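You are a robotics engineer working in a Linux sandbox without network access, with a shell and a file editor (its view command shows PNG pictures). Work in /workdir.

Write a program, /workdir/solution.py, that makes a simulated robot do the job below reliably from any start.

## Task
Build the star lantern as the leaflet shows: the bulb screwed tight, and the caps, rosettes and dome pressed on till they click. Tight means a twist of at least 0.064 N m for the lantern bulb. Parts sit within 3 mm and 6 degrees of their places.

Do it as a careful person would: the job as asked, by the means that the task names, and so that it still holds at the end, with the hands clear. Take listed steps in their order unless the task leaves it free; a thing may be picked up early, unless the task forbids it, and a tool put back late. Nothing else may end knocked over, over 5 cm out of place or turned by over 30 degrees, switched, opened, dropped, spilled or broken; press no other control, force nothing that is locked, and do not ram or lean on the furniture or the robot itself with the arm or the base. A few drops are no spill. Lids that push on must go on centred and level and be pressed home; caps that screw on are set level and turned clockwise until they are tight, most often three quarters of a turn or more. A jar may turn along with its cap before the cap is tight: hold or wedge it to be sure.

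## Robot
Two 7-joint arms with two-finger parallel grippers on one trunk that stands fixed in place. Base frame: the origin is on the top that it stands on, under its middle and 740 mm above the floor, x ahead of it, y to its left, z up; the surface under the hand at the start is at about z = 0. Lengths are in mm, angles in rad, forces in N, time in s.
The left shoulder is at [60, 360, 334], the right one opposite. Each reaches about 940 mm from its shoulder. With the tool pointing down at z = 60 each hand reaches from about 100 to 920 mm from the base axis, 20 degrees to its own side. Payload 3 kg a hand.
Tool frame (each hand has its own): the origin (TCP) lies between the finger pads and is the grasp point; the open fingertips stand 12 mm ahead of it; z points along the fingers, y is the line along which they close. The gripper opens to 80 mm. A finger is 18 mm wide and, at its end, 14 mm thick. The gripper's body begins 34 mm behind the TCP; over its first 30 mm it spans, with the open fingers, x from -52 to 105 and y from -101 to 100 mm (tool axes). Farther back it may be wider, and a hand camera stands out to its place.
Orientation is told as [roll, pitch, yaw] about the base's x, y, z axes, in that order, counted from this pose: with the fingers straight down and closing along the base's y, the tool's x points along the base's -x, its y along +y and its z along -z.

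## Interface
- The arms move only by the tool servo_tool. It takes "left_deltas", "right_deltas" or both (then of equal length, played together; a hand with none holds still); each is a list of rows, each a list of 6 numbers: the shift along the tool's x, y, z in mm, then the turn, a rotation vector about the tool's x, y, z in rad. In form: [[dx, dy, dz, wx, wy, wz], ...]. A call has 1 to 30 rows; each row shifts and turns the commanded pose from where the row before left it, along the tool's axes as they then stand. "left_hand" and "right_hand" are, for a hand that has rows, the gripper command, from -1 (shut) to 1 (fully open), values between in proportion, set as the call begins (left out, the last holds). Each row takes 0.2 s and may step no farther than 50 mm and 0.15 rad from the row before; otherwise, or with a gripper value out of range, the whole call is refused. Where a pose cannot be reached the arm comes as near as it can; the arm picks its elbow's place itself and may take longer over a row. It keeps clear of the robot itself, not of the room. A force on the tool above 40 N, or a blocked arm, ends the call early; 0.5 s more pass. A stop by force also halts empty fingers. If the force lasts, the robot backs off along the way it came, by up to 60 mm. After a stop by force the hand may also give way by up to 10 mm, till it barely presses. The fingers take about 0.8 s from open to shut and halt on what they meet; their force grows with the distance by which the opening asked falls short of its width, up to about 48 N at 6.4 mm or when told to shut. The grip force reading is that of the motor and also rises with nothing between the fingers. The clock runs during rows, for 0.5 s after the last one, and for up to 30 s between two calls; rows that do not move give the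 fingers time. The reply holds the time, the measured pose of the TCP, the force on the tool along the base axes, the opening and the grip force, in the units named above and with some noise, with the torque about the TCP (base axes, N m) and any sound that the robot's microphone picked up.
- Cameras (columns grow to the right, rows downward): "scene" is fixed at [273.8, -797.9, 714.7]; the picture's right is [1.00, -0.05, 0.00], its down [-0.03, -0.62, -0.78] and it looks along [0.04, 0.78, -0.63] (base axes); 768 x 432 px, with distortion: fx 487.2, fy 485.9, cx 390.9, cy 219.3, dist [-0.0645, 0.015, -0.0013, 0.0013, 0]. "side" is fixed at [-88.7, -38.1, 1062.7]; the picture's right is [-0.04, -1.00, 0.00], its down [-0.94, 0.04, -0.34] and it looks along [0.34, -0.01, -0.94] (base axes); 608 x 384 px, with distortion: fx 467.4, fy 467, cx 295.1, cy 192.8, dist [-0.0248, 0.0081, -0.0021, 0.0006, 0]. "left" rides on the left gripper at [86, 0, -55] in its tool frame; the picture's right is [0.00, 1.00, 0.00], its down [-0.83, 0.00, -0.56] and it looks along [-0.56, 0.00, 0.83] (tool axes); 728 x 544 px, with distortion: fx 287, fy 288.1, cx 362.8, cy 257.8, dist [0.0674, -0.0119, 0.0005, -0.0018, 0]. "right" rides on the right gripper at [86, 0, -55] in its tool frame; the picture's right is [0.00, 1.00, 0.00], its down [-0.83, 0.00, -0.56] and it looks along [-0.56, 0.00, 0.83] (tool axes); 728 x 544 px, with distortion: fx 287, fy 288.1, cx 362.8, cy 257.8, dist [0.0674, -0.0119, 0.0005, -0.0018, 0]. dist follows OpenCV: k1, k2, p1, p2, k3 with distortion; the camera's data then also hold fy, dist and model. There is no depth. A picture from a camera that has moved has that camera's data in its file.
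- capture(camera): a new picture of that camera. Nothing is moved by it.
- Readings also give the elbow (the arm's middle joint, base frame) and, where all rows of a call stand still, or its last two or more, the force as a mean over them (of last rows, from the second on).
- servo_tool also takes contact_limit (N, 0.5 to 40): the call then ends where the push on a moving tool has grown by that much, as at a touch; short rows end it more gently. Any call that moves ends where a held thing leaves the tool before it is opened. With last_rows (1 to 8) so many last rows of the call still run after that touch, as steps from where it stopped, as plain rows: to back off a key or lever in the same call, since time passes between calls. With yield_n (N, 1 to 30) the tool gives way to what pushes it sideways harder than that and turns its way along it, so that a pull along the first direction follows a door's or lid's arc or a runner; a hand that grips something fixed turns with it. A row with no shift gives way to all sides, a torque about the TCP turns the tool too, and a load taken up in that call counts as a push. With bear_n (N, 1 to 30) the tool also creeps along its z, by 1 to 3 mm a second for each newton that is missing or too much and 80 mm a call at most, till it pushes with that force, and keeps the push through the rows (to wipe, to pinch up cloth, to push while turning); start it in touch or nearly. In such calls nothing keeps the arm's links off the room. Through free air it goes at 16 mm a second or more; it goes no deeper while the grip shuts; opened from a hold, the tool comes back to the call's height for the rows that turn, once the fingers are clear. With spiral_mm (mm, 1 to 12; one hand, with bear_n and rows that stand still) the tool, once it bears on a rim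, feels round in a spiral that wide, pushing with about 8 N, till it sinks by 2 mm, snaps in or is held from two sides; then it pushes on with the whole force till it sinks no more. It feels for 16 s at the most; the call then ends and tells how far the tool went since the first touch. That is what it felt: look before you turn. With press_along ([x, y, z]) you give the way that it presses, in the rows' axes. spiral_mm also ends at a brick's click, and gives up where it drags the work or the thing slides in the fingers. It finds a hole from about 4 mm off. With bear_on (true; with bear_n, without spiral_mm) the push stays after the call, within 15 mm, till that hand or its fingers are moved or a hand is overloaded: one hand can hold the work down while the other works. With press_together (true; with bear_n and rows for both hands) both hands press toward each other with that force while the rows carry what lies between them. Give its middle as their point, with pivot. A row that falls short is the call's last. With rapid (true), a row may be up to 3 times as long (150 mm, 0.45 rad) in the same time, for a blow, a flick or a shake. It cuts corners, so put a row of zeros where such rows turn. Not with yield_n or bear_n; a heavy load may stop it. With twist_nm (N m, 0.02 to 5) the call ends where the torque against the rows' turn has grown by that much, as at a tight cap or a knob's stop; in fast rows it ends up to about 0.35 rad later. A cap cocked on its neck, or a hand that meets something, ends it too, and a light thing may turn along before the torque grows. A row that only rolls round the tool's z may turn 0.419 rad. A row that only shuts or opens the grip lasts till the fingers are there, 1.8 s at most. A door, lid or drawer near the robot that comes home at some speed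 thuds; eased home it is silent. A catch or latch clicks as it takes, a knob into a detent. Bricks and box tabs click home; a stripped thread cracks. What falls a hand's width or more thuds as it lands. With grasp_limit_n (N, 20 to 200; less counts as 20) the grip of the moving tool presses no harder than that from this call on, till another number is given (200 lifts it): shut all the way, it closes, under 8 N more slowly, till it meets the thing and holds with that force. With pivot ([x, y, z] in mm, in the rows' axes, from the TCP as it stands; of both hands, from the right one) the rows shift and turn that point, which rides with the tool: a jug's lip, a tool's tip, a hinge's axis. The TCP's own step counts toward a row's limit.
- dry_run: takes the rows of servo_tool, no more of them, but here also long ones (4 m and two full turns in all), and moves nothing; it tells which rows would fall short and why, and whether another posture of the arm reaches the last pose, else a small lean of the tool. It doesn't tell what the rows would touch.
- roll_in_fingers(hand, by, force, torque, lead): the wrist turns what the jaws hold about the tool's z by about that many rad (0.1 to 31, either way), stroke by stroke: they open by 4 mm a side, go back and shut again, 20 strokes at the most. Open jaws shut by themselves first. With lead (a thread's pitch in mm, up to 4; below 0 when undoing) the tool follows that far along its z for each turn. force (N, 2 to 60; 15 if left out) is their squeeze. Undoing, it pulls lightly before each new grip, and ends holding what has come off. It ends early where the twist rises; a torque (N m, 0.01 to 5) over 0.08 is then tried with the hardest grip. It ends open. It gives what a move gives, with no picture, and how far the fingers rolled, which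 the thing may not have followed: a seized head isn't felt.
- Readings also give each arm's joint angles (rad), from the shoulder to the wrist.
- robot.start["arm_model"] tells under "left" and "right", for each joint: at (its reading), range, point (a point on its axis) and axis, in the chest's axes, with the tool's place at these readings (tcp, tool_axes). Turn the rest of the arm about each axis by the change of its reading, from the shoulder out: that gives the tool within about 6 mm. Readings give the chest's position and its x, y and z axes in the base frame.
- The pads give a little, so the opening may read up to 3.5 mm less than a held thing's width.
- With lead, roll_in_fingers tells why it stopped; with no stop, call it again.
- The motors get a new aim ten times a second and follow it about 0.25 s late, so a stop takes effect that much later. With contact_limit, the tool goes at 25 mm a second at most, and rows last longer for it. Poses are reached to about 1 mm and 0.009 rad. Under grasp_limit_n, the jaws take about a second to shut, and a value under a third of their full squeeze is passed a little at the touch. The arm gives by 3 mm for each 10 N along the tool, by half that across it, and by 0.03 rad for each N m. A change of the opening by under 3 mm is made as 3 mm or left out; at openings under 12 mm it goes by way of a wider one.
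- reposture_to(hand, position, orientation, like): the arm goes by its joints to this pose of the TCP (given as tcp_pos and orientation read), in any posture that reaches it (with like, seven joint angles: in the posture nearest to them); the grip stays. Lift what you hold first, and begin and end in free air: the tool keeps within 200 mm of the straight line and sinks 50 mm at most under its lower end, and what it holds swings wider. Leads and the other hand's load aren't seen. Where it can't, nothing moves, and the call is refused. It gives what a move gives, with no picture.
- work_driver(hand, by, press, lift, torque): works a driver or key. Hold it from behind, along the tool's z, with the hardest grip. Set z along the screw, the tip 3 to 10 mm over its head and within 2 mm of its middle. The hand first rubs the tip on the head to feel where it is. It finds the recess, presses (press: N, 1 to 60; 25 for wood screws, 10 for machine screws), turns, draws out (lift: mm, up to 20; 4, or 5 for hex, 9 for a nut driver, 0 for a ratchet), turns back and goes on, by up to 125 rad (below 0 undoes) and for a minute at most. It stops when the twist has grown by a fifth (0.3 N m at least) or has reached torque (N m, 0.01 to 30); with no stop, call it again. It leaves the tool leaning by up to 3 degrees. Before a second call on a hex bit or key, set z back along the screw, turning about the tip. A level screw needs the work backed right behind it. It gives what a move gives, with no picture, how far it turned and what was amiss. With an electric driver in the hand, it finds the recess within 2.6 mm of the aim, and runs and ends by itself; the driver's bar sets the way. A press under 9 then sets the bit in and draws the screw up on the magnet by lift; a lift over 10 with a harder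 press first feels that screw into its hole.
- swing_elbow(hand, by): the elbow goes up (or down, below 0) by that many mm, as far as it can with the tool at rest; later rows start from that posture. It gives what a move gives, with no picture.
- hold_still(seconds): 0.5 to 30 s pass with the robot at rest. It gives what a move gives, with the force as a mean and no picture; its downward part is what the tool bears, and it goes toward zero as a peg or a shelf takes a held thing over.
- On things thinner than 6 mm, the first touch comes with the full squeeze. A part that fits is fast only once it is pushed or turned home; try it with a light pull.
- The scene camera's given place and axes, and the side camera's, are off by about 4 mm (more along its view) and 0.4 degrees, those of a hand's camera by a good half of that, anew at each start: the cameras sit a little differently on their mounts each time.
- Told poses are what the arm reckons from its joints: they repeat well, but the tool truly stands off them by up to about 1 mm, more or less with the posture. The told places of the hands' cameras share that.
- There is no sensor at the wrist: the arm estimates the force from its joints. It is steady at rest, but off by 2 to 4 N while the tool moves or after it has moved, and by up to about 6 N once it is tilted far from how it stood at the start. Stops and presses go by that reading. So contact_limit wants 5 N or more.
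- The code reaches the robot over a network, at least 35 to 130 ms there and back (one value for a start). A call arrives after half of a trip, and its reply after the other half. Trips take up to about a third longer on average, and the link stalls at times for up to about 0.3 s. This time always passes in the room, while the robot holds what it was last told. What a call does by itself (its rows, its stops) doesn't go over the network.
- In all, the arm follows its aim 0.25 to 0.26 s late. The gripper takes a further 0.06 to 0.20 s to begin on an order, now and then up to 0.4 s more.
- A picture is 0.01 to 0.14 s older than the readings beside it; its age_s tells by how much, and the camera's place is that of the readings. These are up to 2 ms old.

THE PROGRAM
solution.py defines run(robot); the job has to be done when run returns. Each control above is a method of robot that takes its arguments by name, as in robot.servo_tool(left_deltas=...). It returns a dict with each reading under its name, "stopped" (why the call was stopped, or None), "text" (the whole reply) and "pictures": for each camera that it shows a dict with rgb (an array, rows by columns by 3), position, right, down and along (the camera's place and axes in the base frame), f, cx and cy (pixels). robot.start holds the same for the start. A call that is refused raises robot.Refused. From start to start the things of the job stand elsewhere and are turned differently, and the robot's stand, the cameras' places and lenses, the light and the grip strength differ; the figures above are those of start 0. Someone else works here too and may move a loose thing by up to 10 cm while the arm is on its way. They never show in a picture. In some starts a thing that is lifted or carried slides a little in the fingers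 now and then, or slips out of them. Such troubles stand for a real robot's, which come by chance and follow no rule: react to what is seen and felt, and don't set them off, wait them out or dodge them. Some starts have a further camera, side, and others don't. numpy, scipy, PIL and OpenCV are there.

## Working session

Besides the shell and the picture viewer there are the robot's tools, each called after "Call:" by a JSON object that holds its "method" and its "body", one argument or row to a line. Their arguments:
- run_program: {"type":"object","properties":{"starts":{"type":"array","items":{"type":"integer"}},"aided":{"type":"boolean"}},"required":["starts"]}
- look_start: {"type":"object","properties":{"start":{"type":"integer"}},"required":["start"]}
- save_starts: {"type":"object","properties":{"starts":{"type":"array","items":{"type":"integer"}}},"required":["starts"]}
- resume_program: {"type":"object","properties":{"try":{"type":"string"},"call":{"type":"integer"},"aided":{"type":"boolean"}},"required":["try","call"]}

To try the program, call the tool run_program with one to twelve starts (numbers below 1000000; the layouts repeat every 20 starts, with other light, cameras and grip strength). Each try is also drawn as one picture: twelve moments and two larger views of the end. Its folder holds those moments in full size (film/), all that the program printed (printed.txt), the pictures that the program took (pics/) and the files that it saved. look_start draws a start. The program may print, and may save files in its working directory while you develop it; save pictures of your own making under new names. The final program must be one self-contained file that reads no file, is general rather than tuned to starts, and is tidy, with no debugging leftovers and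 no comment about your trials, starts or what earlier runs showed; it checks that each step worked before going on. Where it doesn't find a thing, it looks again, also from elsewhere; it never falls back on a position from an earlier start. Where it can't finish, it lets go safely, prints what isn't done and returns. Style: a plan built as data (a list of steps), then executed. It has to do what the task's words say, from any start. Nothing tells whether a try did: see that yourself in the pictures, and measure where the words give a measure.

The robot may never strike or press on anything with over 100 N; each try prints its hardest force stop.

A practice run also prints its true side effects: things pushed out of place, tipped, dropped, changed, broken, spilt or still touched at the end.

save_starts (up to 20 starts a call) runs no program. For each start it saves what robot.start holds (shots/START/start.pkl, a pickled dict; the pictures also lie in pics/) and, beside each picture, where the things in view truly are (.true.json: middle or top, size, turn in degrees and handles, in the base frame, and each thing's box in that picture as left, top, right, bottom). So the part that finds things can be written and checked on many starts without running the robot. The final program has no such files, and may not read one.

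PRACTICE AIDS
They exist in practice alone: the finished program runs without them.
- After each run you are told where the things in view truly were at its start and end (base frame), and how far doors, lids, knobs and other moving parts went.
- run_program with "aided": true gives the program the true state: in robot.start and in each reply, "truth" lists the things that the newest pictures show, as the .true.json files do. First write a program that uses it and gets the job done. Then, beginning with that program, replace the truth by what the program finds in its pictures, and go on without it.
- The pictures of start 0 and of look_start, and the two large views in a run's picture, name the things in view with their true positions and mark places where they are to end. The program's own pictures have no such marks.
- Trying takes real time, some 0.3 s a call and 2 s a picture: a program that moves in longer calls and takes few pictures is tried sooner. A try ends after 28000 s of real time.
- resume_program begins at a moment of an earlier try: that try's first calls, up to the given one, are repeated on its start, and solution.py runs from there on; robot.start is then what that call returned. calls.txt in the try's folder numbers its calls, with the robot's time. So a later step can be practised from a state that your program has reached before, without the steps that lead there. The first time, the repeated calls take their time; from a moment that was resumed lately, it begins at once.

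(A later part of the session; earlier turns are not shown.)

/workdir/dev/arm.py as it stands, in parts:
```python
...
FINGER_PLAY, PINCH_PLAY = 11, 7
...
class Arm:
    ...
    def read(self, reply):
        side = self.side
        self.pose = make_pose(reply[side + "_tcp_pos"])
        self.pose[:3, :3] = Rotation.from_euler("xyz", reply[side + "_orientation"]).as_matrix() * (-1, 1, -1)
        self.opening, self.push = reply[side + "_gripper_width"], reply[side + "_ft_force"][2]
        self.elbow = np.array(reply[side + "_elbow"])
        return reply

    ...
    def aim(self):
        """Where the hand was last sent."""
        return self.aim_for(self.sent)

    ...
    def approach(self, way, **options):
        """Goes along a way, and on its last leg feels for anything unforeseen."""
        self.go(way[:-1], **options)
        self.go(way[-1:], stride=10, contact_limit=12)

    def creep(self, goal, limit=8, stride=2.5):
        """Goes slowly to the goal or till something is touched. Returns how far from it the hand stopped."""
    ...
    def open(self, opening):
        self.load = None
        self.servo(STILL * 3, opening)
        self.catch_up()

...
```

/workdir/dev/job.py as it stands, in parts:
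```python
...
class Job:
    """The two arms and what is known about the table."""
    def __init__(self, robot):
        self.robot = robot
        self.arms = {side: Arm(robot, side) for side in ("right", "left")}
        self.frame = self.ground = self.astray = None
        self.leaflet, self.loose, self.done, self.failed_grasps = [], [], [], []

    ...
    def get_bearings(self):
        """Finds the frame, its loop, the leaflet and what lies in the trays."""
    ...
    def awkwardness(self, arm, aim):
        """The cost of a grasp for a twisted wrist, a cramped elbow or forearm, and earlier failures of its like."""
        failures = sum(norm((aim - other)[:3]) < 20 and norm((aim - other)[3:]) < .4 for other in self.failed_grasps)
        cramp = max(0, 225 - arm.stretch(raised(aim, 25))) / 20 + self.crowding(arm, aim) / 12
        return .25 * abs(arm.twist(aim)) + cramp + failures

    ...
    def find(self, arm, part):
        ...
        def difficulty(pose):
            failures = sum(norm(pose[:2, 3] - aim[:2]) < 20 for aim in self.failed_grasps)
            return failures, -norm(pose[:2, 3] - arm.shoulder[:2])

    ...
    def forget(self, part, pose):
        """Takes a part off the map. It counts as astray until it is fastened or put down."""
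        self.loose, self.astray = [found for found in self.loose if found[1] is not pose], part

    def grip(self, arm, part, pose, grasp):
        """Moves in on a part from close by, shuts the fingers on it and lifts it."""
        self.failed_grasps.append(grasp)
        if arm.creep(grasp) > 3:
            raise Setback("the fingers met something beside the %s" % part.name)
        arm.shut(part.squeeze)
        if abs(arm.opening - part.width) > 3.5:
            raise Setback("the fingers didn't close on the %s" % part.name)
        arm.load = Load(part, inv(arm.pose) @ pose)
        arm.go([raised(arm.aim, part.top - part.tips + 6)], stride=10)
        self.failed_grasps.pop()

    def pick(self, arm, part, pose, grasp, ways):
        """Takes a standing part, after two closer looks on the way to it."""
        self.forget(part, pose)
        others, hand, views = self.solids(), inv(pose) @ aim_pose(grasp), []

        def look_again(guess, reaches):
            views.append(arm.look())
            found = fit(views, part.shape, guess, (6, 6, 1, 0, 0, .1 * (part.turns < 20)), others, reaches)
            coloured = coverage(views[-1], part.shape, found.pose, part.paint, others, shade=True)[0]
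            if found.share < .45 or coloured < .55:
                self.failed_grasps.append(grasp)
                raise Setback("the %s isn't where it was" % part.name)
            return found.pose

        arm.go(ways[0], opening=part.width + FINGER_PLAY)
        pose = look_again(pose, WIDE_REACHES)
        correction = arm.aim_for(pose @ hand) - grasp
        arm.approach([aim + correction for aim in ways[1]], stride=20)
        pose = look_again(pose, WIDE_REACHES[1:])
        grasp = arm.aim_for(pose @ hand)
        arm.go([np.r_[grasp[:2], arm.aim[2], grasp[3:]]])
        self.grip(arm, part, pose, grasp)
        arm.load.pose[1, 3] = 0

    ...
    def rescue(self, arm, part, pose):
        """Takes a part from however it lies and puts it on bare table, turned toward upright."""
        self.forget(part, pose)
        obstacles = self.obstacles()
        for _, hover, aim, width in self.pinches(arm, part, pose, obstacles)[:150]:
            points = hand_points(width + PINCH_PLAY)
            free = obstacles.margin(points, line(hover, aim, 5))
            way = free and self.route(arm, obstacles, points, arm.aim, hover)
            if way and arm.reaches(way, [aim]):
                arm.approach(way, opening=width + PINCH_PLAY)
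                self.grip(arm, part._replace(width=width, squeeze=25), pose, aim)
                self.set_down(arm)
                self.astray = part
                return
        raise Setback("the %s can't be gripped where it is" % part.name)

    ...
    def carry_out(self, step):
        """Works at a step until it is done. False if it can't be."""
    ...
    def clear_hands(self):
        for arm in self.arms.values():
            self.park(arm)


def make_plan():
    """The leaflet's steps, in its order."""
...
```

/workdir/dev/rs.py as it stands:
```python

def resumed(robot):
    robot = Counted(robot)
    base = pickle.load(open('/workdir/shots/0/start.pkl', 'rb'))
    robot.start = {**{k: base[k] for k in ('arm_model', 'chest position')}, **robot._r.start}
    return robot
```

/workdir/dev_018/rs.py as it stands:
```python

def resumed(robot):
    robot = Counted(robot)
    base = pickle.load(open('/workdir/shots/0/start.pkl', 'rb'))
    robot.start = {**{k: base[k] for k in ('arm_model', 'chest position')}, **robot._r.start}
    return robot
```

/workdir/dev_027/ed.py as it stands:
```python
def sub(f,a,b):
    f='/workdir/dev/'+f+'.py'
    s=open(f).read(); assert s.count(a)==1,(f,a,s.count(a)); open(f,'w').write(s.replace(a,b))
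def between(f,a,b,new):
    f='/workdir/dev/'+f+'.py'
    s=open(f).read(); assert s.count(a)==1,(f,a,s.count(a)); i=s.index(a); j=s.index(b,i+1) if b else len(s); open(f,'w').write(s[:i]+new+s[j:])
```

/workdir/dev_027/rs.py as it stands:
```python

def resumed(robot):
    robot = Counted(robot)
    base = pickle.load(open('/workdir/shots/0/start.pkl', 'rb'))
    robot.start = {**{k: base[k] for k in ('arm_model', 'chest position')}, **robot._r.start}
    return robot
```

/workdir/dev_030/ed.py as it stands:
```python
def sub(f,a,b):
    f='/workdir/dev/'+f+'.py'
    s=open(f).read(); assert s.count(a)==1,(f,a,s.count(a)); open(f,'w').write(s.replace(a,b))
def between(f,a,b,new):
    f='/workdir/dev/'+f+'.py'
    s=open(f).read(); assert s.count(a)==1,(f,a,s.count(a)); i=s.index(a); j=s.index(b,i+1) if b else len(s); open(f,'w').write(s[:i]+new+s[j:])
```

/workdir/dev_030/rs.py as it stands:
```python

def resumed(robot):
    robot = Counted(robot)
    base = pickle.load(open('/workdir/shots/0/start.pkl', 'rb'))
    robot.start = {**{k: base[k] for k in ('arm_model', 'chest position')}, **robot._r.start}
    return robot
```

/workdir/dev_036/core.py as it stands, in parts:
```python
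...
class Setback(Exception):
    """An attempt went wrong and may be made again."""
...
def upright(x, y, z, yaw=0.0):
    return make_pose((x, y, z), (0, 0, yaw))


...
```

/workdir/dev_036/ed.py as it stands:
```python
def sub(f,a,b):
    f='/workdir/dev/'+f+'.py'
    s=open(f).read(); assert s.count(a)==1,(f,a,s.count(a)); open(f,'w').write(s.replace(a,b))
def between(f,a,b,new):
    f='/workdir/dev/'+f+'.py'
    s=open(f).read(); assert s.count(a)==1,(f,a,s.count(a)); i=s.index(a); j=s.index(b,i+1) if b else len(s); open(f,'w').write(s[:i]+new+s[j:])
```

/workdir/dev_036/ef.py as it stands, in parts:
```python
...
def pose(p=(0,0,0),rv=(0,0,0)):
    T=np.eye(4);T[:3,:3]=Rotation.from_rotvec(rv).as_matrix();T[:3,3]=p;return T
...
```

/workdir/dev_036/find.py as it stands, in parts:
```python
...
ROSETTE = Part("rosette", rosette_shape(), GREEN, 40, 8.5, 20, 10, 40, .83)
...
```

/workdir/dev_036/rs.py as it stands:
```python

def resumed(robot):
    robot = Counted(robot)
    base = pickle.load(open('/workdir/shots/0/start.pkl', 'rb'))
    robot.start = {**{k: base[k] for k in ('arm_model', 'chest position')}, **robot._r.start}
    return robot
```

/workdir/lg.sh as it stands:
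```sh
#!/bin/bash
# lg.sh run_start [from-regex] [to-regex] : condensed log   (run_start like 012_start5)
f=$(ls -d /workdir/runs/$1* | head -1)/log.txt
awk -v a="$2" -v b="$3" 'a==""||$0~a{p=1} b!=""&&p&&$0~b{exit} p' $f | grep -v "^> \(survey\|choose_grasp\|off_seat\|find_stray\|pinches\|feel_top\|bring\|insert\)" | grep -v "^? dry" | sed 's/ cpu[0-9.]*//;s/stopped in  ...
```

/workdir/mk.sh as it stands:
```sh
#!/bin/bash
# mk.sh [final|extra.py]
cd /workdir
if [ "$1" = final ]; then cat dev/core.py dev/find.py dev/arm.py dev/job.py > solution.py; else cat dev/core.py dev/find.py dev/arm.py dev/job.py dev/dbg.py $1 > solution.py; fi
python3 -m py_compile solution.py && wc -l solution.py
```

```bash
cd /workdir && cat dev/rs.py > dev/x14.py && cat >> dev/x14.py <<'EOF'
import os
def run(robot):
    global find_frame
    S = int(os.getcwd().split('start')[-1])
    known, n = {56: (upright(360.4, 3.9, 0, np.radians(-177)), 13), 28: (upright(270.2, 143.4, 0, np.radians(-6.6)), 15)}[S]
    plan, job = make_plan(), Job(resumed(robot))
    job.done = plan[:n]
    real, find_frame = find_frame, lambda *a: known
    job.get_bearings()
    find_frame = real
    job.astray = ROSETTE
    print(job.carry_out(plan[n]))
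    job.clear_hands()
EOF
./mk.sh dev/x14.py
```

```text
1626 solution.py
```

Call:
{"method": "resume_program", "body": {
  "try": "022_start28",
  "call": 670,
  "aided": true
}}

```text
start 28: the program ran to its end; ended at 1976 s after 481 calls; force stops 1, the hardest at 41 N; side effects: none; picture: runs/039_start28/film.png
truly, at the start (base frame, mm): lantern frame middle [278.0, 141.0, 22.0], turned -97.0 degrees; red star point middle [383.0, 377.0, 14.0], turned -81.0 degrees; yellow star point middle [211.0, 490.0, 14.0], turned -99.0 degrees; blue star point middle [384.0, 481.0, 14.0], turned -86.0 degrees; orange star point middle [219.0, 380.0, 14.0], turned -77.0 degrees; purple star point middle [297.0, 488.0, 14.0], turned -96.0 degrees; brass cap middle [202.0, -89.0, 13.0], turned -83.0 degrees; brass cap middle [157.0, -129.0, 13.0], turned -83.0 degrees; brass cap middle [208.0, -163.0, 13.0], turned -83.0 degrees; brass cap middle [166.0, -209.0, 13.0], turned -83.0 degrees; brass cap middle [220.0, -238.0, 13.0], turned -83.0 degrees; green rosette middle [337.0, -76.0, 14.0], turned -83.0 degrees; green rosette middle [347.0, -145.0, 14.0], turned -66.0 degrees; green rosette middle [267.0, -86.0, 14.0], turned -49.0 degrees; green rosette middle [274.0, -156.0, 14.0], turned -32.0 degrees; green rosette middle [284.0, -225.0, 14.0], turned -15.0 degrees
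truly, at the end (base frame, mm): lantern frame middle [279.0, 142.0, 22.0], turned -97.0 degrees; red star point middle [342.0, 135.0, 24.0], turned -7.0 degrees; yellow star point middle [300.0, 209.0, 24.0], turned 65.0 degrees; blue star point middle [218.0, 193.0, 24.0], turned 137.0 degrees; orange star point middle [208.0, 108.0, 24.0], turned -151.0 degrees; purple star point middle [285.0, 73.0, 24.0], turned -78.0 degrees; brass cap middle [328.0, 137.0, 43.0], turned -87.0 degrees; brass cap middle [295.0, 196.0, 43.0], turned -37.0 degrees; brass cap middle [228.0, 183.0, 43.0], turned -72.0 degrees; brass cap middle [282.0, 86.0, 43.0], turned -66.0 degrees; brass cap middle [220.0, 115.0, 43.0], turned -83.0 degrees; green rosette middle [346.0, 185.0, 24.0], turned -24.0 degrees; green rosette middle [254.0, 228.0, 24.0], turned -96.0 degrees; green rosette middle [185.0, 153.0, 24.0], turned -24.0 degrees; green rosette middle [235.0, 65.0, 24.0], turned 155.0 degrees; green rosette middle [625.0, -457.0, -5.0], turned -91.0 degrees
rosette 5: the rosette 5 missed its seat
rosette 5: no rosette was found
rosette 5: no rosette was found
rosette 5: the fingers met something beside the rosette
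rosette 5: no rosette was found
rosette 5: no rosette was found
rosette 5: no rosette was found
rosette 5: no rosette was found
rosette 5: no rosette was found
rosette 5: no rosette was found
rosette 5: no rosette was found
rosette 5: no rosette was found
False
```

Call:
{"method": "resume_program", "body": {
  "try": "037_start56",
  "call": 658,
  "aided": true
}}

```text
start 56: the program ran to its end; ended at 1432 s after 152 calls; force stops 0; side effects: none; picture: runs/040_start56/film.png
truly, at the start (base frame, mm): lantern frame middle [352.0, 8.0, 22.0], turned 92.0 degrees; red star point middle [389.0, 244.0, 14.0], turned -84.0 degrees; yellow star point middle [223.0, 366.0, 14.0], turned -102.0 degrees; blue star point middle [396.0, 348.0, 14.0], turned -89.0 degrees; orange star point middle [226.0, 256.0, 14.0], turned -80.0 degrees; purple star point middle [309.0, 360.0, 14.0], turned -99.0 degrees; brass cap middle [285.0, -185.0, 13.0], turned -90.0 degrees; brass cap middle [235.0, -220.0, 13.0], turned -90.0 degrees; brass cap middle [282.0, -260.0, 13.0], turned -90.0 degrees; brass cap middle [235.0, -300.0, 13.0], turned -90.0 degrees; brass cap middle [285.0, -335.0, 13.0], turned -90.0 degrees; green rosette middle [420.0, -188.0, 14.0], turned -90.0 degrees; green rosette middle [422.0, -258.0, 14.0], turned -73.0 degrees; green rosette middle [350.0, -190.0, 14.0], turned -56.0 degrees; green rosette middle [348.0, -260.0, 14.0], turned -39.0 degrees; green rosette middle [350.0, -330.0, 14.0], turned -22.0 degrees
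truly, at the end (base frame, mm): lantern frame middle [353.0, 4.0, 22.0], turned 92.0 degrees; red star point middle [289.0, 1.0, 24.0], turned -178.0 degrees; yellow star point middle [342.0, -66.0, 24.0], turned -105.0 degrees; blue star point middle [421.0, -36.0, 24.0], turned -34.0 degrees; orange star point middle [418.0, 49.0, 24.0], turned 38.0 degrees; purple star point middle [336.0, 72.0, 24.0], turned 111.0 degrees; brass cap middle [303.0, 2.0, 43.0], turned -74.0 degrees; brass cap middle [341.0, 59.0, 43.0], turned -46.0 degrees; brass cap middle [346.0, -52.0, 43.0], turned -83.0 degrees; brass cap middle [407.0, 40.0, 43.0], turned -59.0 degrees; brass cap middle [409.0, -28.0, 43.0], turned -18.0 degrees; green rosette middle [294.0, -49.0, 24.0], turned 165.0 degrees; green rosette middle [391.0, -76.0, 24.0], turned -52.0 degrees; green rosette middle [447.0, 8.0, 24.0], turned -87.0 degrees; green rosette middle [348.0, -260.0, 14.0], turned -39.0 degrees; green rosette middle [350.0, -330.0, 14.0], turned -22.0 degrees
rosette 3: the right hand didn't get where it was sent
rosette 3: the right hand didn't get where it was sent
True
```

```bash
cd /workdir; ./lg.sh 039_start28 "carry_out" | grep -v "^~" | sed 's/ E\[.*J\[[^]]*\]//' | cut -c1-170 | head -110
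```

```text
> carry_out rosette 5
> calibrate
. #12 1111.9 r [420.2 -279.4 299.4 -0. 0.6] w80.0 g0.1 F[-1.1 0.4 -1.8] 
. #15 1115.7 r [333.1 143.2 249.1 0. 0.3] w80.0 g0.1 F[-1. 1.9 0.] 
. #18 1117.8 r [303.5 143. 115.2 -0. 0.] w80.0 g0.0 F[-0.2 1.5 0.4] 
. #21 1121.1 r [281.1 172.4 114.7 1.3 -0.] w80.0 g0.0 F[-1.7 1.8 0.4] 
. #24 1124.4 r [247.4 158.7 114.6 2.6 0.] w80.0 g0.1 F[-0.3 1.1 -0.4] 
< calibrate [-0.88 0.13 -2.22 0.09 0.07 -0.09]
. #27 1130.3 r [421.1 -280. 300.3 0. 0.6] w80.0 g0.0 F[-0.1 2. -0.8] 
. #29 1133.1 r [400.4 -59.1 300.4 0. 0.6] w80.0 g0.2 F[-1.3 1.1 -0.3] 
. #31 1137.0 r [400.2 -470.2 299.9 -0. 0.6] w80.0 g0.0 F[-0.7 1.4 -0.5] 
. #33 1139.8 r [520.7 -329.3 299.9 -0.3 0.6] w80.0 g0.1 F[-1.7 1.5 0.] 
. #35 1143.2 r [330.1 -160. 299.9 0.7 0.6] w80.0 g0.0 F[-0.7 1.2 -0.8] 
. #36 1144.4 r [330.3 -160.1 299.9 0.7 0.6] w80.0 g0.1 F[-1.2 1.3 -0.1] right hand out of reach, approached as far as the arm can: row 1
< find_stray None
. #38 1147.2 r [420.1 -280.2 300.3 0. 0.6] w80.0 g0.0 F[-0.1 0.9 -0.3] 
< survey ros(466,-241)
< choose_grasp [465.66 -240.61 20.5 0.31 -0.]
> pick rosette
. #42 1150.4 r [513.9 -225.3 104.5 0.31 -0.] w51.4 g0.1 F[-1.3 2.1 -1.1] 
COVER 4 0.99 4900
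. #44 1152.3 r [465.5 -240.8 74.6 0.33 -0.] w51.4 g0.1 F[0.4 1.5 0.4] 
. #45 1154.5 r [465.8 -240.6 38.4 0.33 -0.] w51.4 g0.1 F[-2.3 1.5 -0.6] 
COVER 4 0.96 7438
. #47 1155.7 r [465.8 -240.7 38.4 0.34 -0.] w51.4 g0.0 F[-2.1 1.3 0.4] 
. #48 1157.6 r [465.3 -240.8 24.7 0.34 -0.] w51.4 g0.0 F[0.1 1.5 0.] 
. #49 1159.8 r [465.4 -240.8 24.7 0.35 -0.] w39.0 g37.1 F[-0.4 2.5 1.] 
. #50 1161.0 r [464.5 -240.9 42.1 0.35 -0.] w39.0 g37.0 F[0. 2.6 0.6] 
. #52 1163.8 r [334.4 86.4 82.6 0.82 0.] w39.0 g37.2 F[0.8 0.4 -0.1] 
. #53 1165.6 r [334.4 85.5 55.2 0.83 -0.] w39.0 g37.4 F[-1.2 1.4 -0.5] 
< bring True
T 54 green rosette [1.74 0.01 3.39] 180 -25.0 83.4
. #55 1166.8 r [334.4 85.4 56.6 0.83 -0.] w39.0 g36.9 F[-1.5 1.4 -1.2] 
. #56 1168.5 r [334.4 84.9 49.5 0.83 -0.] w39.0 g36.5 F[-1. 1.4 1.] TOUCH
. #57 1169.7 r [334.4 85.1 49.4 0.83 -0.] w39.0 g37.3 F[-0.8 0.3 0.4] TOUCH
. #58 1175.7 r [331.4 89. 47.7 0.84 0.] w39.0 g37.0 F[-3.4 0.6 2.6] the right tool went since the first touch: [-3.1, 3.5, -1.8] | it sank and bears again, or is held fro
T 59 green rosette [2.69 0.37 2.91] 172 -26.0 83.7
< off_seat [-4.84 1.55 12.03]
! SETBACK insert the rosette 5 missed its seat
. #60 1177.8 r [331.7 88.8 107.7 0.83 0.] w39.0 g36.6 F[-0.9 1. -2.] 
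. #61 1181.2 r [419.3 -280.4 300. 0. 0.6] w39.0 g36.9 F[-0.6 1.5 -1.8] 
T 62 green rosette [3.1 -0.61 2.44] 138 -78.0 41.2
> set_down
. #64 1184.1 r [400.4 -380. 91.3 -0.06 -0.] w39.0 g37.0 F[-0.8 1.8 -1.6] 
. #65 1185.0 r [400.4 -379.9 90. -0.06 -0.] w39.0 g37.2 F[-1.3 2.3 -0.3] 
. #66 1187.8 r [400.5 -379.8 41.2 -0.06 -0.] w39.0 g36.4 F[-1.5 1.9 0.2] 
. #67 1190.7 r [400.4 -380. 23.6 -0.06 -0.] w39.0 g36.1 F[-1.5 1.5 -0.3] TOUCH
. #68 1191.7 r [400.2 -380. 23.3 -0.06 -0.] w39.0 g36.7 F[-1.3 1.2 -0.3] TOUCH
. #69 1193.1 r [400.3 -380. 23.3 -0.06 -0.] w51.0 g0.0 F[-1.3 1.6 0.2] 
. #70 1194.2 r [399.8 -380.2 42.7 -0.06 -0.] w51.0 g0.0 F[-0.9 2.6 -0.6] 
. #72 1196.5 r [450.1 -383.2 170. -0.06 0.6] w80.0 g0.0 F[-0.4 1.1 -0.5] 
. #74 1199.2 r [420.1 -279.7 300.2 -0. 0.6] w80.0 g0.0 F[-1.7 0.9 0.6] 
. #76 1202.3 r [400. -59.5 300. -0. 0.6] w80.0 g0.0 F[-0.3 1. -1.1] 
. #78 1206.1 r [399.4 -469.9 299.1 -0. 0.6] w80.0 g0.0 F[-0.7 1.2 -1.4] 
. #80 1208.9 r [520.4 -330.4 299.7 -0.3 0.6] w80.0 g0.1 F[-1.4 1.8 -2.] 
. #82 1212.2 r [330.2 -159.5 300.2 0.7 0.6] w80.0 g0.1 F[-2. 0.8 -0.9] 
< find_stray None
. #84 1215.0 r [420. -280.5 300.1 -0. 0.6] w80.0 g0.1 F[-0.8 1. -0.4] 
. #86 1218.0 r [400.2 -59.5 300.2 0. 0.6] w80.0 g0.0 F[-0.8 1.2 -2.5] 
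< survey dom(393,269)
. #88 1222.0 r [399.5 -470.3 299.1 0. 0.6] w80.0 g0.2 F[0.7 1.3 -0.8] 
. #90 1224.8 r [520.4 -330.1 299.6 -0.3 0.6] w80.0 g0.1 F[-0.1 0. -0.2] 
. #92 1228.2 r [330.4 -159.8 300.4 0.7 0.6] w80.0 g0.1 F[-1.2 1.5 -0.6] 
. #94 1229.9 r [330.5 -159.9 300.3 0.7 0.6] w80.0 g0.1 F[-1.2 1.5 -0.7] 
. #95 1231.8 r [330.1 -160.3 359.7 0.7 0.59] w80.0 g0.1 F[-0.8 0.8 -0.5] 
. #97 1234.1 r [370.1 -129.8 170. 0.64 0.6] w80.0 g0.1 F[-2.3 1.3 -0.5] 
. #99 1236.9 r [420.3 -280.7 300. 0. 0.6] w80.0 g0.0 F[-0.9 1.3 -1.5] 
. #101 1239.7 r [399.8 -59.7 300.1 0. 0.6] w80.0 g0.0 F[-0.1 0.1 -0.9] 
. #103 1243.6 r [399.7 -470.4 300.3 0. 0.6] w80.0 g0.1 F[-0.4 1.5 -1.8] 
. #105 1246.3 r [521. -329.3 299.7 -0.3 0.6] w80.0 g0.1 F[-0.3 0.5 -0.9] 
. #107 1249.7 r [330. -160.2 300.1 0.7 0.6] w80.0 g0.0 F[-1.4 0.8 0.7] 
< find_stray None
. #109 1252.5 r [420.1 -280. 299.8 0. 0.6] w80.0 g0.0 F[0.2 1.3 0.] 
. #111 1255.4 r [400.2 -59.8 300.4 0. 0.6] w80.0 g0.1 F[-0.8 0.2 -0.6] 
< survey dom(393,269)
. #113 1259.4 r [399.1 -470.6 300. 0. 0.6] w80.0 g0.0 F[0.2 1.2 -1.3] 
. #115 1262.2 r [520.5 -329.4 300.1 -0.3 0.6] w80.0 g0.1 F[-1.1 1.4 -0.2] 
. #117 1265.6 r [329.8 -160.2 300. 0.7 0.6] w80.0 g0.0 F[-0.2 1.2 -0.4] 
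. #119 1267.3 r [329.9 -160.3 300. 0.7 0.6] w80.0 g0.0 F[-0.2 1.3 -0.4] 
. #120 1269.3 r [330.2 -159.8 360.6 0.7 0.6] w80.0 g0.0 F[-1.2 -0.2 0.1] 
. #122 1271.5 r [369.3 -129.8 169.5 0.64 0.6] w80.0 g0.1 F[0. -0.5 -1.3] 
. #124 1274.3 r [420.3 -279.8 299.8 0. 0.6] w80.0 g0.1 F[-0.6 1.8 -1.4] 
. #126 1277.2 r [400. -59.6 300.3 -0. 0.6] w80.0 g0.1 F[0. 1. -1.5] 
. #128 1281.0 r [400.4 -470.1 299.6 -0. 0.6] w80.0 g0.1 F[-0.5 1.9 -0.2] 
. #131 1285.0 r [371.4 -276.3 101.3 -1.23 0.] w80.0 g0.0 F[-0.2 0.6 -0.3] 
. #134 1291.1 r [371.6 -275.5 100.9 1.76 -0.] w80.0 g0.0 F[-1.2 1.3 0.1] 
. #137 1294.8 r [371.1 -276. 100.7 0.26 -0.] w80.0 g0.0 F[0.3 0.2 -1.1] 
SEARCH rosette [361.49 -278.53] True true ([360.0, -273.0, 10.0], 169)
< find_stray [360.76 -276.04 20.23] tilt 119
> rescue rosette
< pinches 2198 3.3 [361.46 -277.94 25.51 -1.21 -0.42] w41; 3.4 [362.03 -279.46 21.86 -1.21 -0.42] w41;
. #140 1312.4 r [356.9 -264.7 76.8 -1.22 -0.42] w48.0 g0.1 F[-0.9 0.6 -1.] 
. #141 1313.9 r [357. -265.1 56.8 -1.22 -0.42] w48.0 g0.0 F[-1.9 0.6 0.9] 
. #142 1315.9 r [359. -269.1 46. -1.22 -0.42] w48.0 g0.0 F[-0.1 0.5 0.2] TOUCH
! SETBACK rescue the fingers met something beside the rosette
. #143 1317.3 r [359. -270. 46.1 -1.21 -0.43] w58.9 g0.1 F[-2. 0.3 0.] 
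. #144 1319.2 r [358.2 -269.6 105.7 -1.21 -0.42] w58.9 g0.0 F[-1.5 1. 0.2] 
. #146 1323.9 r [406.8 -255.3 170.2 0.29 0.6] w80.0 g0.0 F[0.1 -0.3 -1.4] 
. #149 1328.3 r [372.1 -273.9 101.2 -1.23 0.01] w80.0 g0.0 F[-0.9 0.9 -0.9] 
. #152 1334.4 r [372.3 -274. 100.7 1.77 -0.] w80.0 g0.1 F[-2.5 0.5 -0.9] 
. #155 1338.1 r [372. -274.3 101.1 0.27 -0.] w80.0 g0.0 F[-1.5 1. -1.7] 
SEARCH rosette [362.35 -276.84] True true ([361.0, -274.0, 10.0], 169)
< find_stray [360.89 -276.6 20.25] tilt 119
> rescue rosette
< pinches 1471 4.5 [362.58 -281.59 27.12 1.9 -0.] w41; 4.5 [362.18 -280.39 27.25 1.9 -0.] w41;
. #158 1356.0 r [366.9 -280.5 74.3 1.9 0.] w48.0 g0.0 F[0.5 1.5 -1.3] 
. #159 1357.3 r [362.2 -281.4 59.9 1.9 -0.] w48.0 g0.0 F[-0.1 1.5 -0.9] 
. #160 1360.9 r [362.7 -281.7 27. 1.9 -0.] w48.0 g0.0 F[-0.2 -0.8 0.9] 
. #161 1363.4 r [362.9 -281.6 27.1 1.9 -0.] w39.1 g22.1 F[-0.5 -1.5 0.7] 
. #162 1364.6 r [362.8 -281.6 44.7 1.89 -0.] w39.1 g22.1 F[-0.3 0.7 -1.9] 
```

```bash
cd /workdir && ./lg.sh 040_start56 "carry_out" | grep -v "^~" | sed 's/ J\[[^]]*\]//' | cut -c1-230 | sed -n 14,100p
```

```text
SEARCH rosette [461.89 -15.59] True true ([455.0, -14.0, 24.0], 169)
< find_stray [455.13 -13.81 23.45] tilt 170
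> rescue rosette
< pinches 213 5.0 [454.09 -14.47 39.63 0.25 -0.21] w40; 5.3 [450.08 -20.05 36.7 0.77 -0.21] w40;
. #40 1209.7 r [450.4 -15.5 75.4 0.25 -0.21] w47.0 g0.1 F[-0.7 1.9 -0.2] E[194 -221 598] 
. #41 1211.2 r [450.5 -15.3 57.4 0.25 -0.21] w47.0 g0.0 F[-0.9 1.7 0.2] E[202 -211 588] 
. #42 1213.5 r [454.2 -14.4 39.4 0.25 -0.21] w47.0 g0.1 F[-0.1 1.6 -0.1] E[212 -200 575] 
. #43 1216.1 r [454.2 -14.3 39.5 0.25 -0.21] w39.1 g23.2 F[-0.3 1.7 0.] E[212 -200 575] 
. #44 1217.2 r [454.2 -14.8 56.9 0.25 -0.21] w39.1 g23.4 F[-0.6 0.7 -0.9] E[204 -211 586] 
> set_down
. #46 1220.6 r [408.3 -450.5 90. -0.26 1.01] w39.1 g23.0 F[-1. -3.6 0.] E[291 -374 564] 
. #47 1221.5 r [410.3 -449.8 89.9 -0.26 1.01] w39.1 g23.1 F[-1.4 -4.4 -0.5] E[292 -373 563] 
. #48 1222.5 r [410.3 -449.8 89.9 -0.26 1.01] w39.1 g22.8 F[-1.5 -4.4 -0.5] E[292 -373 564] 
. #49 1224.9 r [409.7 -450.2 48. -0.25 1.01] w39.1 g23.6 F[-1.7 -4.6 0.8] E[313 -375 540] 
. #50 1228.2 r [410.2 -450.5 27. -0.25 1.01] w39.1 g22.8 F[-0.8 -5.2 1.2] E[324 -376 526] TOUCH
. #51 1229.5 r [410.2 -450.5 27. -0.25 1.01] w51.1 g0.1 F[-1. -4.8 0.8] E[324 -376 526] 
. #52 1230.7 r [410. -450.1 46.5 -0.25 1.01] w51.1 g0.0 F[-1.5 -4.4 -1.] E[314 -375 539] 
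. #54 1232.8 r [458.9 -462.9 170.1 -0.25 0.61] w79.9 g0.0 F[-2.5 -2.8 -0.6] E[205 -376 626] 
. #57 1237.1 r [401.6 -444.8 100.9 -1.74 0.01] w79.9 g0.0 F[-1.8 0.2 -0.5] E[132 -381 652] 
. #60 1243.3 r [401.8 -445.5 101.2 1.26 -0.] w79.9 g0.1 F[-1.7 0.6 -0.5] E[132 -382 652] 
. #63 1247.0 r [401.7 -445.2 100.4 -0.24 0.] w79.9 g0.1 F[-2.3 0.8 0.] E[132 -381 652] 
SEARCH rosette [401.66 -444.76] True true ([400.0, -448.0, 21.0], 90)
< find_stray [399.54 -447.56 20.32] tilt 90
> rescue rosette
< pinches 3873 1.2 [397.6 -446.98 21.12 -0.29 -0.42] w40; 1.2 [398.25 -447.17 21.94 -0.29 -0.42] w40;
. #66 1262.0 r [427.1 -453.8 76.4 -0.29 -0.42] w47.0 g0.0 F[-1.4 2.3 1.1] E[214 -407 618] 
. #67 1263.8 r [404.3 -447.2 65.8 -0.29 -0.41] w47.0 g0.1 F[-0.6 2. 0.8] E[228 -390 612] right hand out of reach, approached as far as the arm can: row 4 (row 4: joint 4, 6 at its end (1 is at the shoulder); short by 7.0 mm and 0.
! SETBACK rescue the right hand didn't get where it was sent
. #68 1265.2 r [404.2 -447.4 65.5 -0.29 -0.41] w58.0 g0.0 F[-0.8 2.2 0.7] E[228 -390 612] 
. #69 1267.8 r [442.9 -457.6 125.6 -0.29 -0.41] w58.0 g0.1 F[-1. 1.7 1.] E[151 -383 647] 
. #71 1271.1 r [491.4 -470.5 170.4 -0.25 0.6] w79.9 g0.0 F[-0.9 -2.4 -0.7] E[213 -439 612] 
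. #74 1275.4 r [399.5 -445.8 100.8 -1.75 0.01] w79.9 g0.0 F[-0.1 0.1 1.1] E[133 -373 652] 
. #77 1281.6 r [400.2 -445.8 100.6 1.25 -0.] w79.9 g0.0 F[-1.9 0.2 0.9] E[133 -375 652] 
. #80 1285.3 r [399.8 -445.6 100.9 -0.25 -0.] w79.9 g0.0 F[-1.2 0.1 -1.2] E[132 -374 652] 
SEARCH rosette [399.56 -445.33] True true ([400.0, -448.0, 21.0], 90)
< find_stray [399.67 -447.8 20.31] tilt 90
> rescue rosette
< pinches 3903 1.7 [394.87 -446.42 20.31 -0.28 -0.42] w40; 1.7 [397.73 -447.24 21.12 -0.28 -0.42] w40;
. #83 1300.4 r [423.9 -453.6 76.6 -0.28 -0.42] w47.9 g0.0 F[-1.1 4.4 1.] E[227 -357 615] 
. #84 1302.1 r [403.2 -448.7 66.1 -0.28 -0.41] w47.9 g0.0 F[0.9 3.4 0.5] E[227 -395 612] right hand out of reach, approached as far as the arm can: row 4 (row 4: joint 4, 6 at its end (1 is at the shoulder); short by 10.0 mm and 0
! SETBACK rescue the right hand didn't get where it was sent
. #85 1303.5 r [403.2 -448.6 66.1 -0.28 -0.42] w58.9 g0.0 F[1. 3.4 0.4] E[228 -395 612] 
. #86 1305.8 r [442. -458.1 126. -0.28 -0.41] w58.9 g0.0 F[-0.9 2. -0.3] E[150 -387 647] 
. #88 1309.0 r [490.6 -470.7 169.4 -0.25 0.6] w79.9 g0.1 F[-1.3 -2.2 -0.2] E[206 -465 607] 
. #91 1313.3 r [399.5 -445.3 101.1 -1.74 0.] w79.9 g0.1 F[-0.3 0.4 0.2] E[133 -367 652] 
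. #94 1319.5 r [399.8 -445.7 101. 1.25 0.01] w79.9 g0.1 F[-1.3 -0.5 0.1] E[132 -372 652] 
. #97 1323.2 r [399.3 -446.4 100.8 -0.25 0.] w79.9 g0.1 F[-0.8 0.7 -0.7] E[133 -372 652] 
SEARCH rosette [399.58 -446.02] True true ([400.0, -448.0, 21.0], 90)
< find_stray [399.48 -447.98 20.65] tilt 90
> rescue rosette
< pinches 3910 1.3 [396.62 -447.18 25.93 -0.27 -0.42] w40; 1.3 [399. -447.85 25.42 -0.27 -0.42] w40;
. #100 1340.8 r [423.7 -453.4 76.6 -0.27 -0.41] w46.9 g0.1 F[-1.5 3.2 0.7] E[192 -197 584] 
. #101 1343.4 r [384. -443.5 55.8 -0.27 -0.42] w46.9 g0.1 F[0.8 1.1 1.8] E[185 -173 571] 
. #102 1346.7 r [396.5 -446.4 26.1 -0.27 -0.42] w46.9 g0.2 F[-1.5 1.3 1.1] E[211 -150 534] 
. #103 1349.3 r [396.5 -446.3 26.1 -0.27 -0.42] w39.3 g24.2 F[-1.7 1.4 1.3] E[211 -151 534] 
. #104 1350.5 r [396.1 -446.7 43.1 -0.27 -0.42] w39.3 g23.7 F[-0.9 2.2 -1.3] E[201 -164 554] 
> set_down
. #106 1353.8 r [459.9 -479.9 87.5 -0.29 0.87] w39.3 g24.1 F[-1.9 -3.3 -1.5] E[326 -251 489] 
. #107 1355.0 r [460.2 -480.3 87.8 -0.29 0.87] w39.3 g24.1 F[-1.5 -2.9 -2.1] E[313 -325 538] right hand out of reach, approached as far as the arm can: row 1
. #108 1356.0 r [460.3 -480.1 87.7 -0.29 0.87] w39.3 g23.8 F[-1.5 -2.9 -2.3] E[313 -325 538] 
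. #109 1358.7 r [460.1 -480.2 40. -0.29 0.87] w39.3 g24.2 F[-1.6 -3.8 -0.4] E[338 -292 491] 
. #110 1362.0 r [459.8 -480. 19.5 -0.29 0.88] w39.3 g24.0 F[-2.1 -3.8 0.3] E[348 -259 449] TOUCH
. #111 1363.3 r [459.8 -480. 19.4 -0.29 0.88] w51.2 g0.1 F[-2.4 -3.8 -0.1] E[348 -259 449] 
. #112 1364.5 r [460. -480. 38.9 -0.29 0.88] w51.2 g0.0 F[-1.1 -3.8 -1.6] E[342 -257 461] 
. #114 1366.3 r [508.1 -495.1 170.1 -0.29 0.61] w79.9 g0.1 F[-1.8 -2.3 -1.9] E[286 -254 545] 
. #115 1367.7 r [507.8 -495.3 169.7 -0.29 0.61] w79.9 g0.2 F[-2.3 -2.4 -0.9] E[261 -332 590] right hand out of reach, approached as far as the arm can: row 1
. #118 1372.0 r [455.2 -478.6 101.3 -1.79 0.] w79.9 g0.0 F[-0.2 0.2 0.3] E[202 -251 607] 
. #121 1378.1 r [455.6 -479.2 100.7 1.21 0.] w79.9 g0.0 F[-1.5 0.9 -0.6] E[185 -342 635] 
. #124 1381.8 r [455.5 -479.4 100.6 -0.29 0.] w79.9 g0.1 F[-1.2 0.1 -0.7] E[197 -289 622] 
SEARCH rosette [455.14 -478.95] True true ([455.0, -478.0, 10.0], 0)
< find_stray [454.64 -478.58 9.68] tilt 0
. #126 1393.6 r [419.9 -280.4 300.8 -0. 0.6] w79.9 g0.0 F[-2.2 -3. -0.8] E[91 -223 629] 
. #127 1395.0 r [419.9 -280.5 300.7 -0. 0.6] w79.9 g0.0 F[-2.2 -2.9 -0.6] E[96 -303 654] right hand out of reach, approached as far as the arm can: row 1
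< survey ros(347,-260) ros(350,-330) ros(455,-478)
< choose_grasp [454.71 -478.16 20.5 -0.24 -0.]
> pick rosette
. #131 1400.0 r [503.7 -489.3 105. -0.23 0.] w51.0 g0.0 F[-1.8 0.9 -0.5] E[182 -446 625] 
COVER 4 0.95 4905
. #133 1401.9 r [454.6 -478.4 73.5 -0.23 0.] w51.0 g0.2 F[-0.8 0.2 -0.6] E[181 -447 625] 
. #134 1404.1 r [454.9 -478. 37.3 -0.23 -0.] w51.0 g0.1 F[-1.5 0.1 0.1] E[209 -470 603] 
COVER 4 0.95 7327
. #136 1405.3 r [454.9 -478. 37.4 -0.24 -0.] w51.0 g0.0 F[-1.6 0.2 -0.1] E[209 -470 603] 
. #137 1407.5 r [454.8 -477.8 20. -0.24 -0.] w51.0 g0.0 F[-1.6 -0.7 0.9] E[224 -475 592] 
. #138 1410.0 r [454.8 -478. 20. -0.24 0.] w39.1 g36.7 F[-1.2 -0.2 1.] E[223 -477 591] 
. #139 1411.2 r [454.7 -478.5 37.5 -0.24 0.] w39.1 g37.0 F[0.2 1.2 -0.6] E[208 -471 603] 
. #141 1414.8 r [446.5 8.4 82.2 0.36 0.] w39.1 g36.4 F[-1.5 0.2 0.3] E[277 -308 572] 
. #142 1416.7 r [446.8 8. 54.6 0.36 0.] w39.1 g36.5 F[-1.5 0. 0.7] E[291 -300 557] 
```

```bash
cd /workdir && python3 - <<'EOF'
exec(open('/workdir/dev/ed.py').read())
sub('job', '''        self.failed_grasps.append(grasp)
        if arm.creep(grasp) > 3:''', '''        if arm.creep(grasp) > 3:''')
sub('job', '''        self.failed_grasps.pop()
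''', '')
sub('job', '''                self.failed_grasps.append(grasp)
                raise Setback("the %s isn't where''', '''                raise Setback("the %s isn't where''')
sub('job', '''        self.forget(part, pose)
        others, hand, views''', '''        self.forget(part, pose)
        self.tried_grasps.append(grasp)
        others, hand, views''')
sub('job', '''                arm.approach(way, opening=width + PINCH_PLAY)
''', '''                self.tried_grasps.append(aim)
                arm.approach(way, opening=width + PINCH_PLAY)
''')
sub('job', '''and earlier failures of its like."""
        failures = sum(''', '''and earlier goes at its like."""
        repeats = sum(''')
sub('job', 'cramp + failures', 'cramp + repeats')
sub('job', '''            failures = sum(norm(pose[:2, 3] - aim[:2]) < 20 for aim in self.failed_grasps)
            return failures, ''', '''            repeats = sum(norm(pose[:2, 3] - aim[:2]) < 20 for aim in self.failed_grasps)
            return repeats, ''')
s = open('/workdir/dev/job.py').read().replace('failed_grasps', 'tried_grasps'); open('/workdir/dev/job.py', 'w').write(s)
EOF
grep -n "tried_grasps" dev/job.py; sed -n '/#162 /,/#230 /p' <(./lg.sh 039_start28) | grep -v "^~" | sed 's/ E\[.*J\[[^]]*\]//' | cut -c1-150 | head -50
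```

```text
26:        self.leaflet, self.loose, self.done, self.tried_grasps = [], [], [], []
182:        repeats = sum(norm((aim - other)[:3]) < 20 and norm((aim - other)[3:]) < .4 for other in self.tried_grasps)
276:            repeats = sum(norm(pose[:2, 3] - aim[:2]) < 20 for aim in self.tried_grasps)
303:        self.tried_grasps.append(grasp)
367:                self.tried_grasps.append(aim)
575:        arm, self.tried_grasps = self.arms[step.side], []
. #162 1364.6 r [362.8 -281.6 44.7 1.89 -0.] w39.1 g22.1 F[-0.3 0.7 -1.9] 
> set_down
. #164 1368.9 r [459.8 -290.1 90. 0.18 -0.42] w39.0 g21.1 F[-1.6 1.2 -0.2] 
. #165 1369.8 r [459.8 -290. 89.8 0.18 -0.42] w39.0 g21.1 F[-1.2 1.3 -0.2] 
. #166 1372.4 r [459.4 -289.9 45.1 0.17 -0.42] w39.0 g20.2 F[-1.5 1.4 -0.2] 
. #167 1375.8 r [460. -290.2 23.2 0.17 -0.42] w39.0 g21.1 F[-1.5 1.1 -0.4] TOUCH
. #168 1377.5 r [460. -290.2 23.1 0.17 -0.42] w52.0 g0.0 F[-1.4 1.1 -0.6] 
. #169 1378.9 r [459.5 -290.5 42.4 0.17 -0.42] w52.0 g0.1 F[-0.5 1.9 0.] 
. #171 1382.9 r [508.9 -282. 170.3 0.17 0.6] w80.0 g0.0 F[-0.6 0.8 -2.1] 
. #172 1384.8 r [508.8 -282.1 170.2 0.17 0.6] w80.0 g0.1 F[-2. 1. 0.8] right hand out of reach, approached as far as the arm can: row 1
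. #174 1387.4 r [419.8 -279.8 300.1 0. 0.6] w80.0 g0.0 F[-1.5 1.3 -0.5] 
. #176 1390.2 r [399.7 -60.1 299.9 -0. 0.6] w80.0 g0.1 F[-1.2 1.8 -0.9] 
. #178 1394.1 r [399.8 -470.8 299.9 -0. 0.6] w80.0 g0.0 F[-1.1 1.5 -0.7] 
. #180 1396.9 r [519.6 -329.8 300.3 -0.3 0.6] w80.0 g0.1 F[-0.9 1.7 -0.5] 
. #182 1400.2 r [330. -159.9 299.6 0.7 0.6] w80.0 g0.1 F[0.4 1. -1.4] 
< find_stray None
. #184 1403.1 r [420.2 -280.1 300.3 0. 0.6] w80.0 g0.0 F[-0.1 1.7 -0.9] 
. #186 1406.0 r [400.2 -59.6 299.8 -0. 0.6] w80.0 g0.1 F[-1.6 -0.3 0.5] 
< survey dom(393,268)
. #188 1410.0 r [399.3 -470.3 300. -0. 0.6] w80.0 g0.0 F[-0.4 -0.2 -1.] 
. #190 1412.8 r [520.4 -329.7 300.5 -0.3 0.6] w80.0 g0.1 F[-0.1 1.2 -1.4] 
. #192 1416.3 r [329.8 -160.4 299.7 0.7 0.6] w80.0 g0.0 F[-2.7 -0.2 -0.4] 
. #194 1418.0 r [329.9 -160.4 299.7 0.7 0.6] w80.0 g0.0 F[-2.8 -0.1 -0.4] 
. #195 1419.9 r [329.7 -160.5 359.7 0.7 0.6] w80.0 g0.0 F[-0.4 0.1 -2.] 
. #197 1422.2 r [370. -130.7 170.6 0.64 0.59] w80.0 g0.0 F[-0.2 0.4 -1.6] 
. #199 1425.0 r [420.6 -279.4 300.1 0. 0.6] w80.0 g0.1 F[-1.6 0.1 -0.6] 
. #201 1427.8 r [399.9 -59.6 300.2 0. 0.6] w80.0 g0.1 F[0.6 1. -0.1] 
. #203 1431.6 r [399.9 -470. 299.5 0. 0.6] w80.0 g0.1 F[-1. 0.4 -0.4] 
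. #205 1434.4 r [520.4 -329.7 299.4 -0.29 0.6] w80.0 g0.2 F[-0.2 -0.3 -0.3] 
. #207 1437.7 r [330.3 -159.7 300.1 0.7 0.6] w80.0 g0.1 F[-1.3 -0.1 -1.] 
< find_stray None
. #209 1440.5 r [420.1 -280.1 299.4 0. 0.6] w80.0 g0.2 F[-0.3 0.7 -1.7] 
. #211 1443.4 r [400.5 -60.1 300.5 -0. 0.6] w80.0 g0.1 F[-0.3 1.3 -0.8] 
< survey dom(393,270)
. #213 1447.3 r [399.2 -469.7 299.7 -0. 0.6] w80.0 g0.1 F[-0.4 0.4 0.] 
. #215 1450.0 r [520.4 -329.8 300. -0.3 0.6] w80.0 g0.1 F[-1.2 1.2 -1.] 
. #217 1453.4 r [330. -160.1 299.9 0.7 0.6] w80.0 g0.1 F[0.1 0.9 -1.1] 
. #219 1455.1 r [330.1 -160.2 300. 0.7 0.6] w80.0 g0.1 F[0.1 0.8 -1.] 
. #220 1457.0 r [329.9 -160. 360. 0.7 0.6] w80.0 g0.0 F[-1.4 1.5 -1.5] 
. #222 1459.3 r [369.9 -130.2 170. 0.64 0.6] w80.0 g0.1 F[-0.7 1.3 -0.9] 
. #224 1462.0 r [419.7 -280.2 300.4 0. 0.6] w80.0 g0.1 F[1. 0.6 -0.8] 
. #226 1464.8 r [399.9 -59.3 299.7 -0. 0.6] w80.0 g0.0 F[0. 1.2 0.2] 
. #228 1468.6 r [400. -470.1 299.8 -0. 0.6] w80.0 g0.1 F[-0.1 1.8 -1.5] 
. #230 1471.3 r [520.2 -329.5 300. -0.3 0.6] w80.0 g0.0 F[-1.1 -0.3 -0.5] 
```

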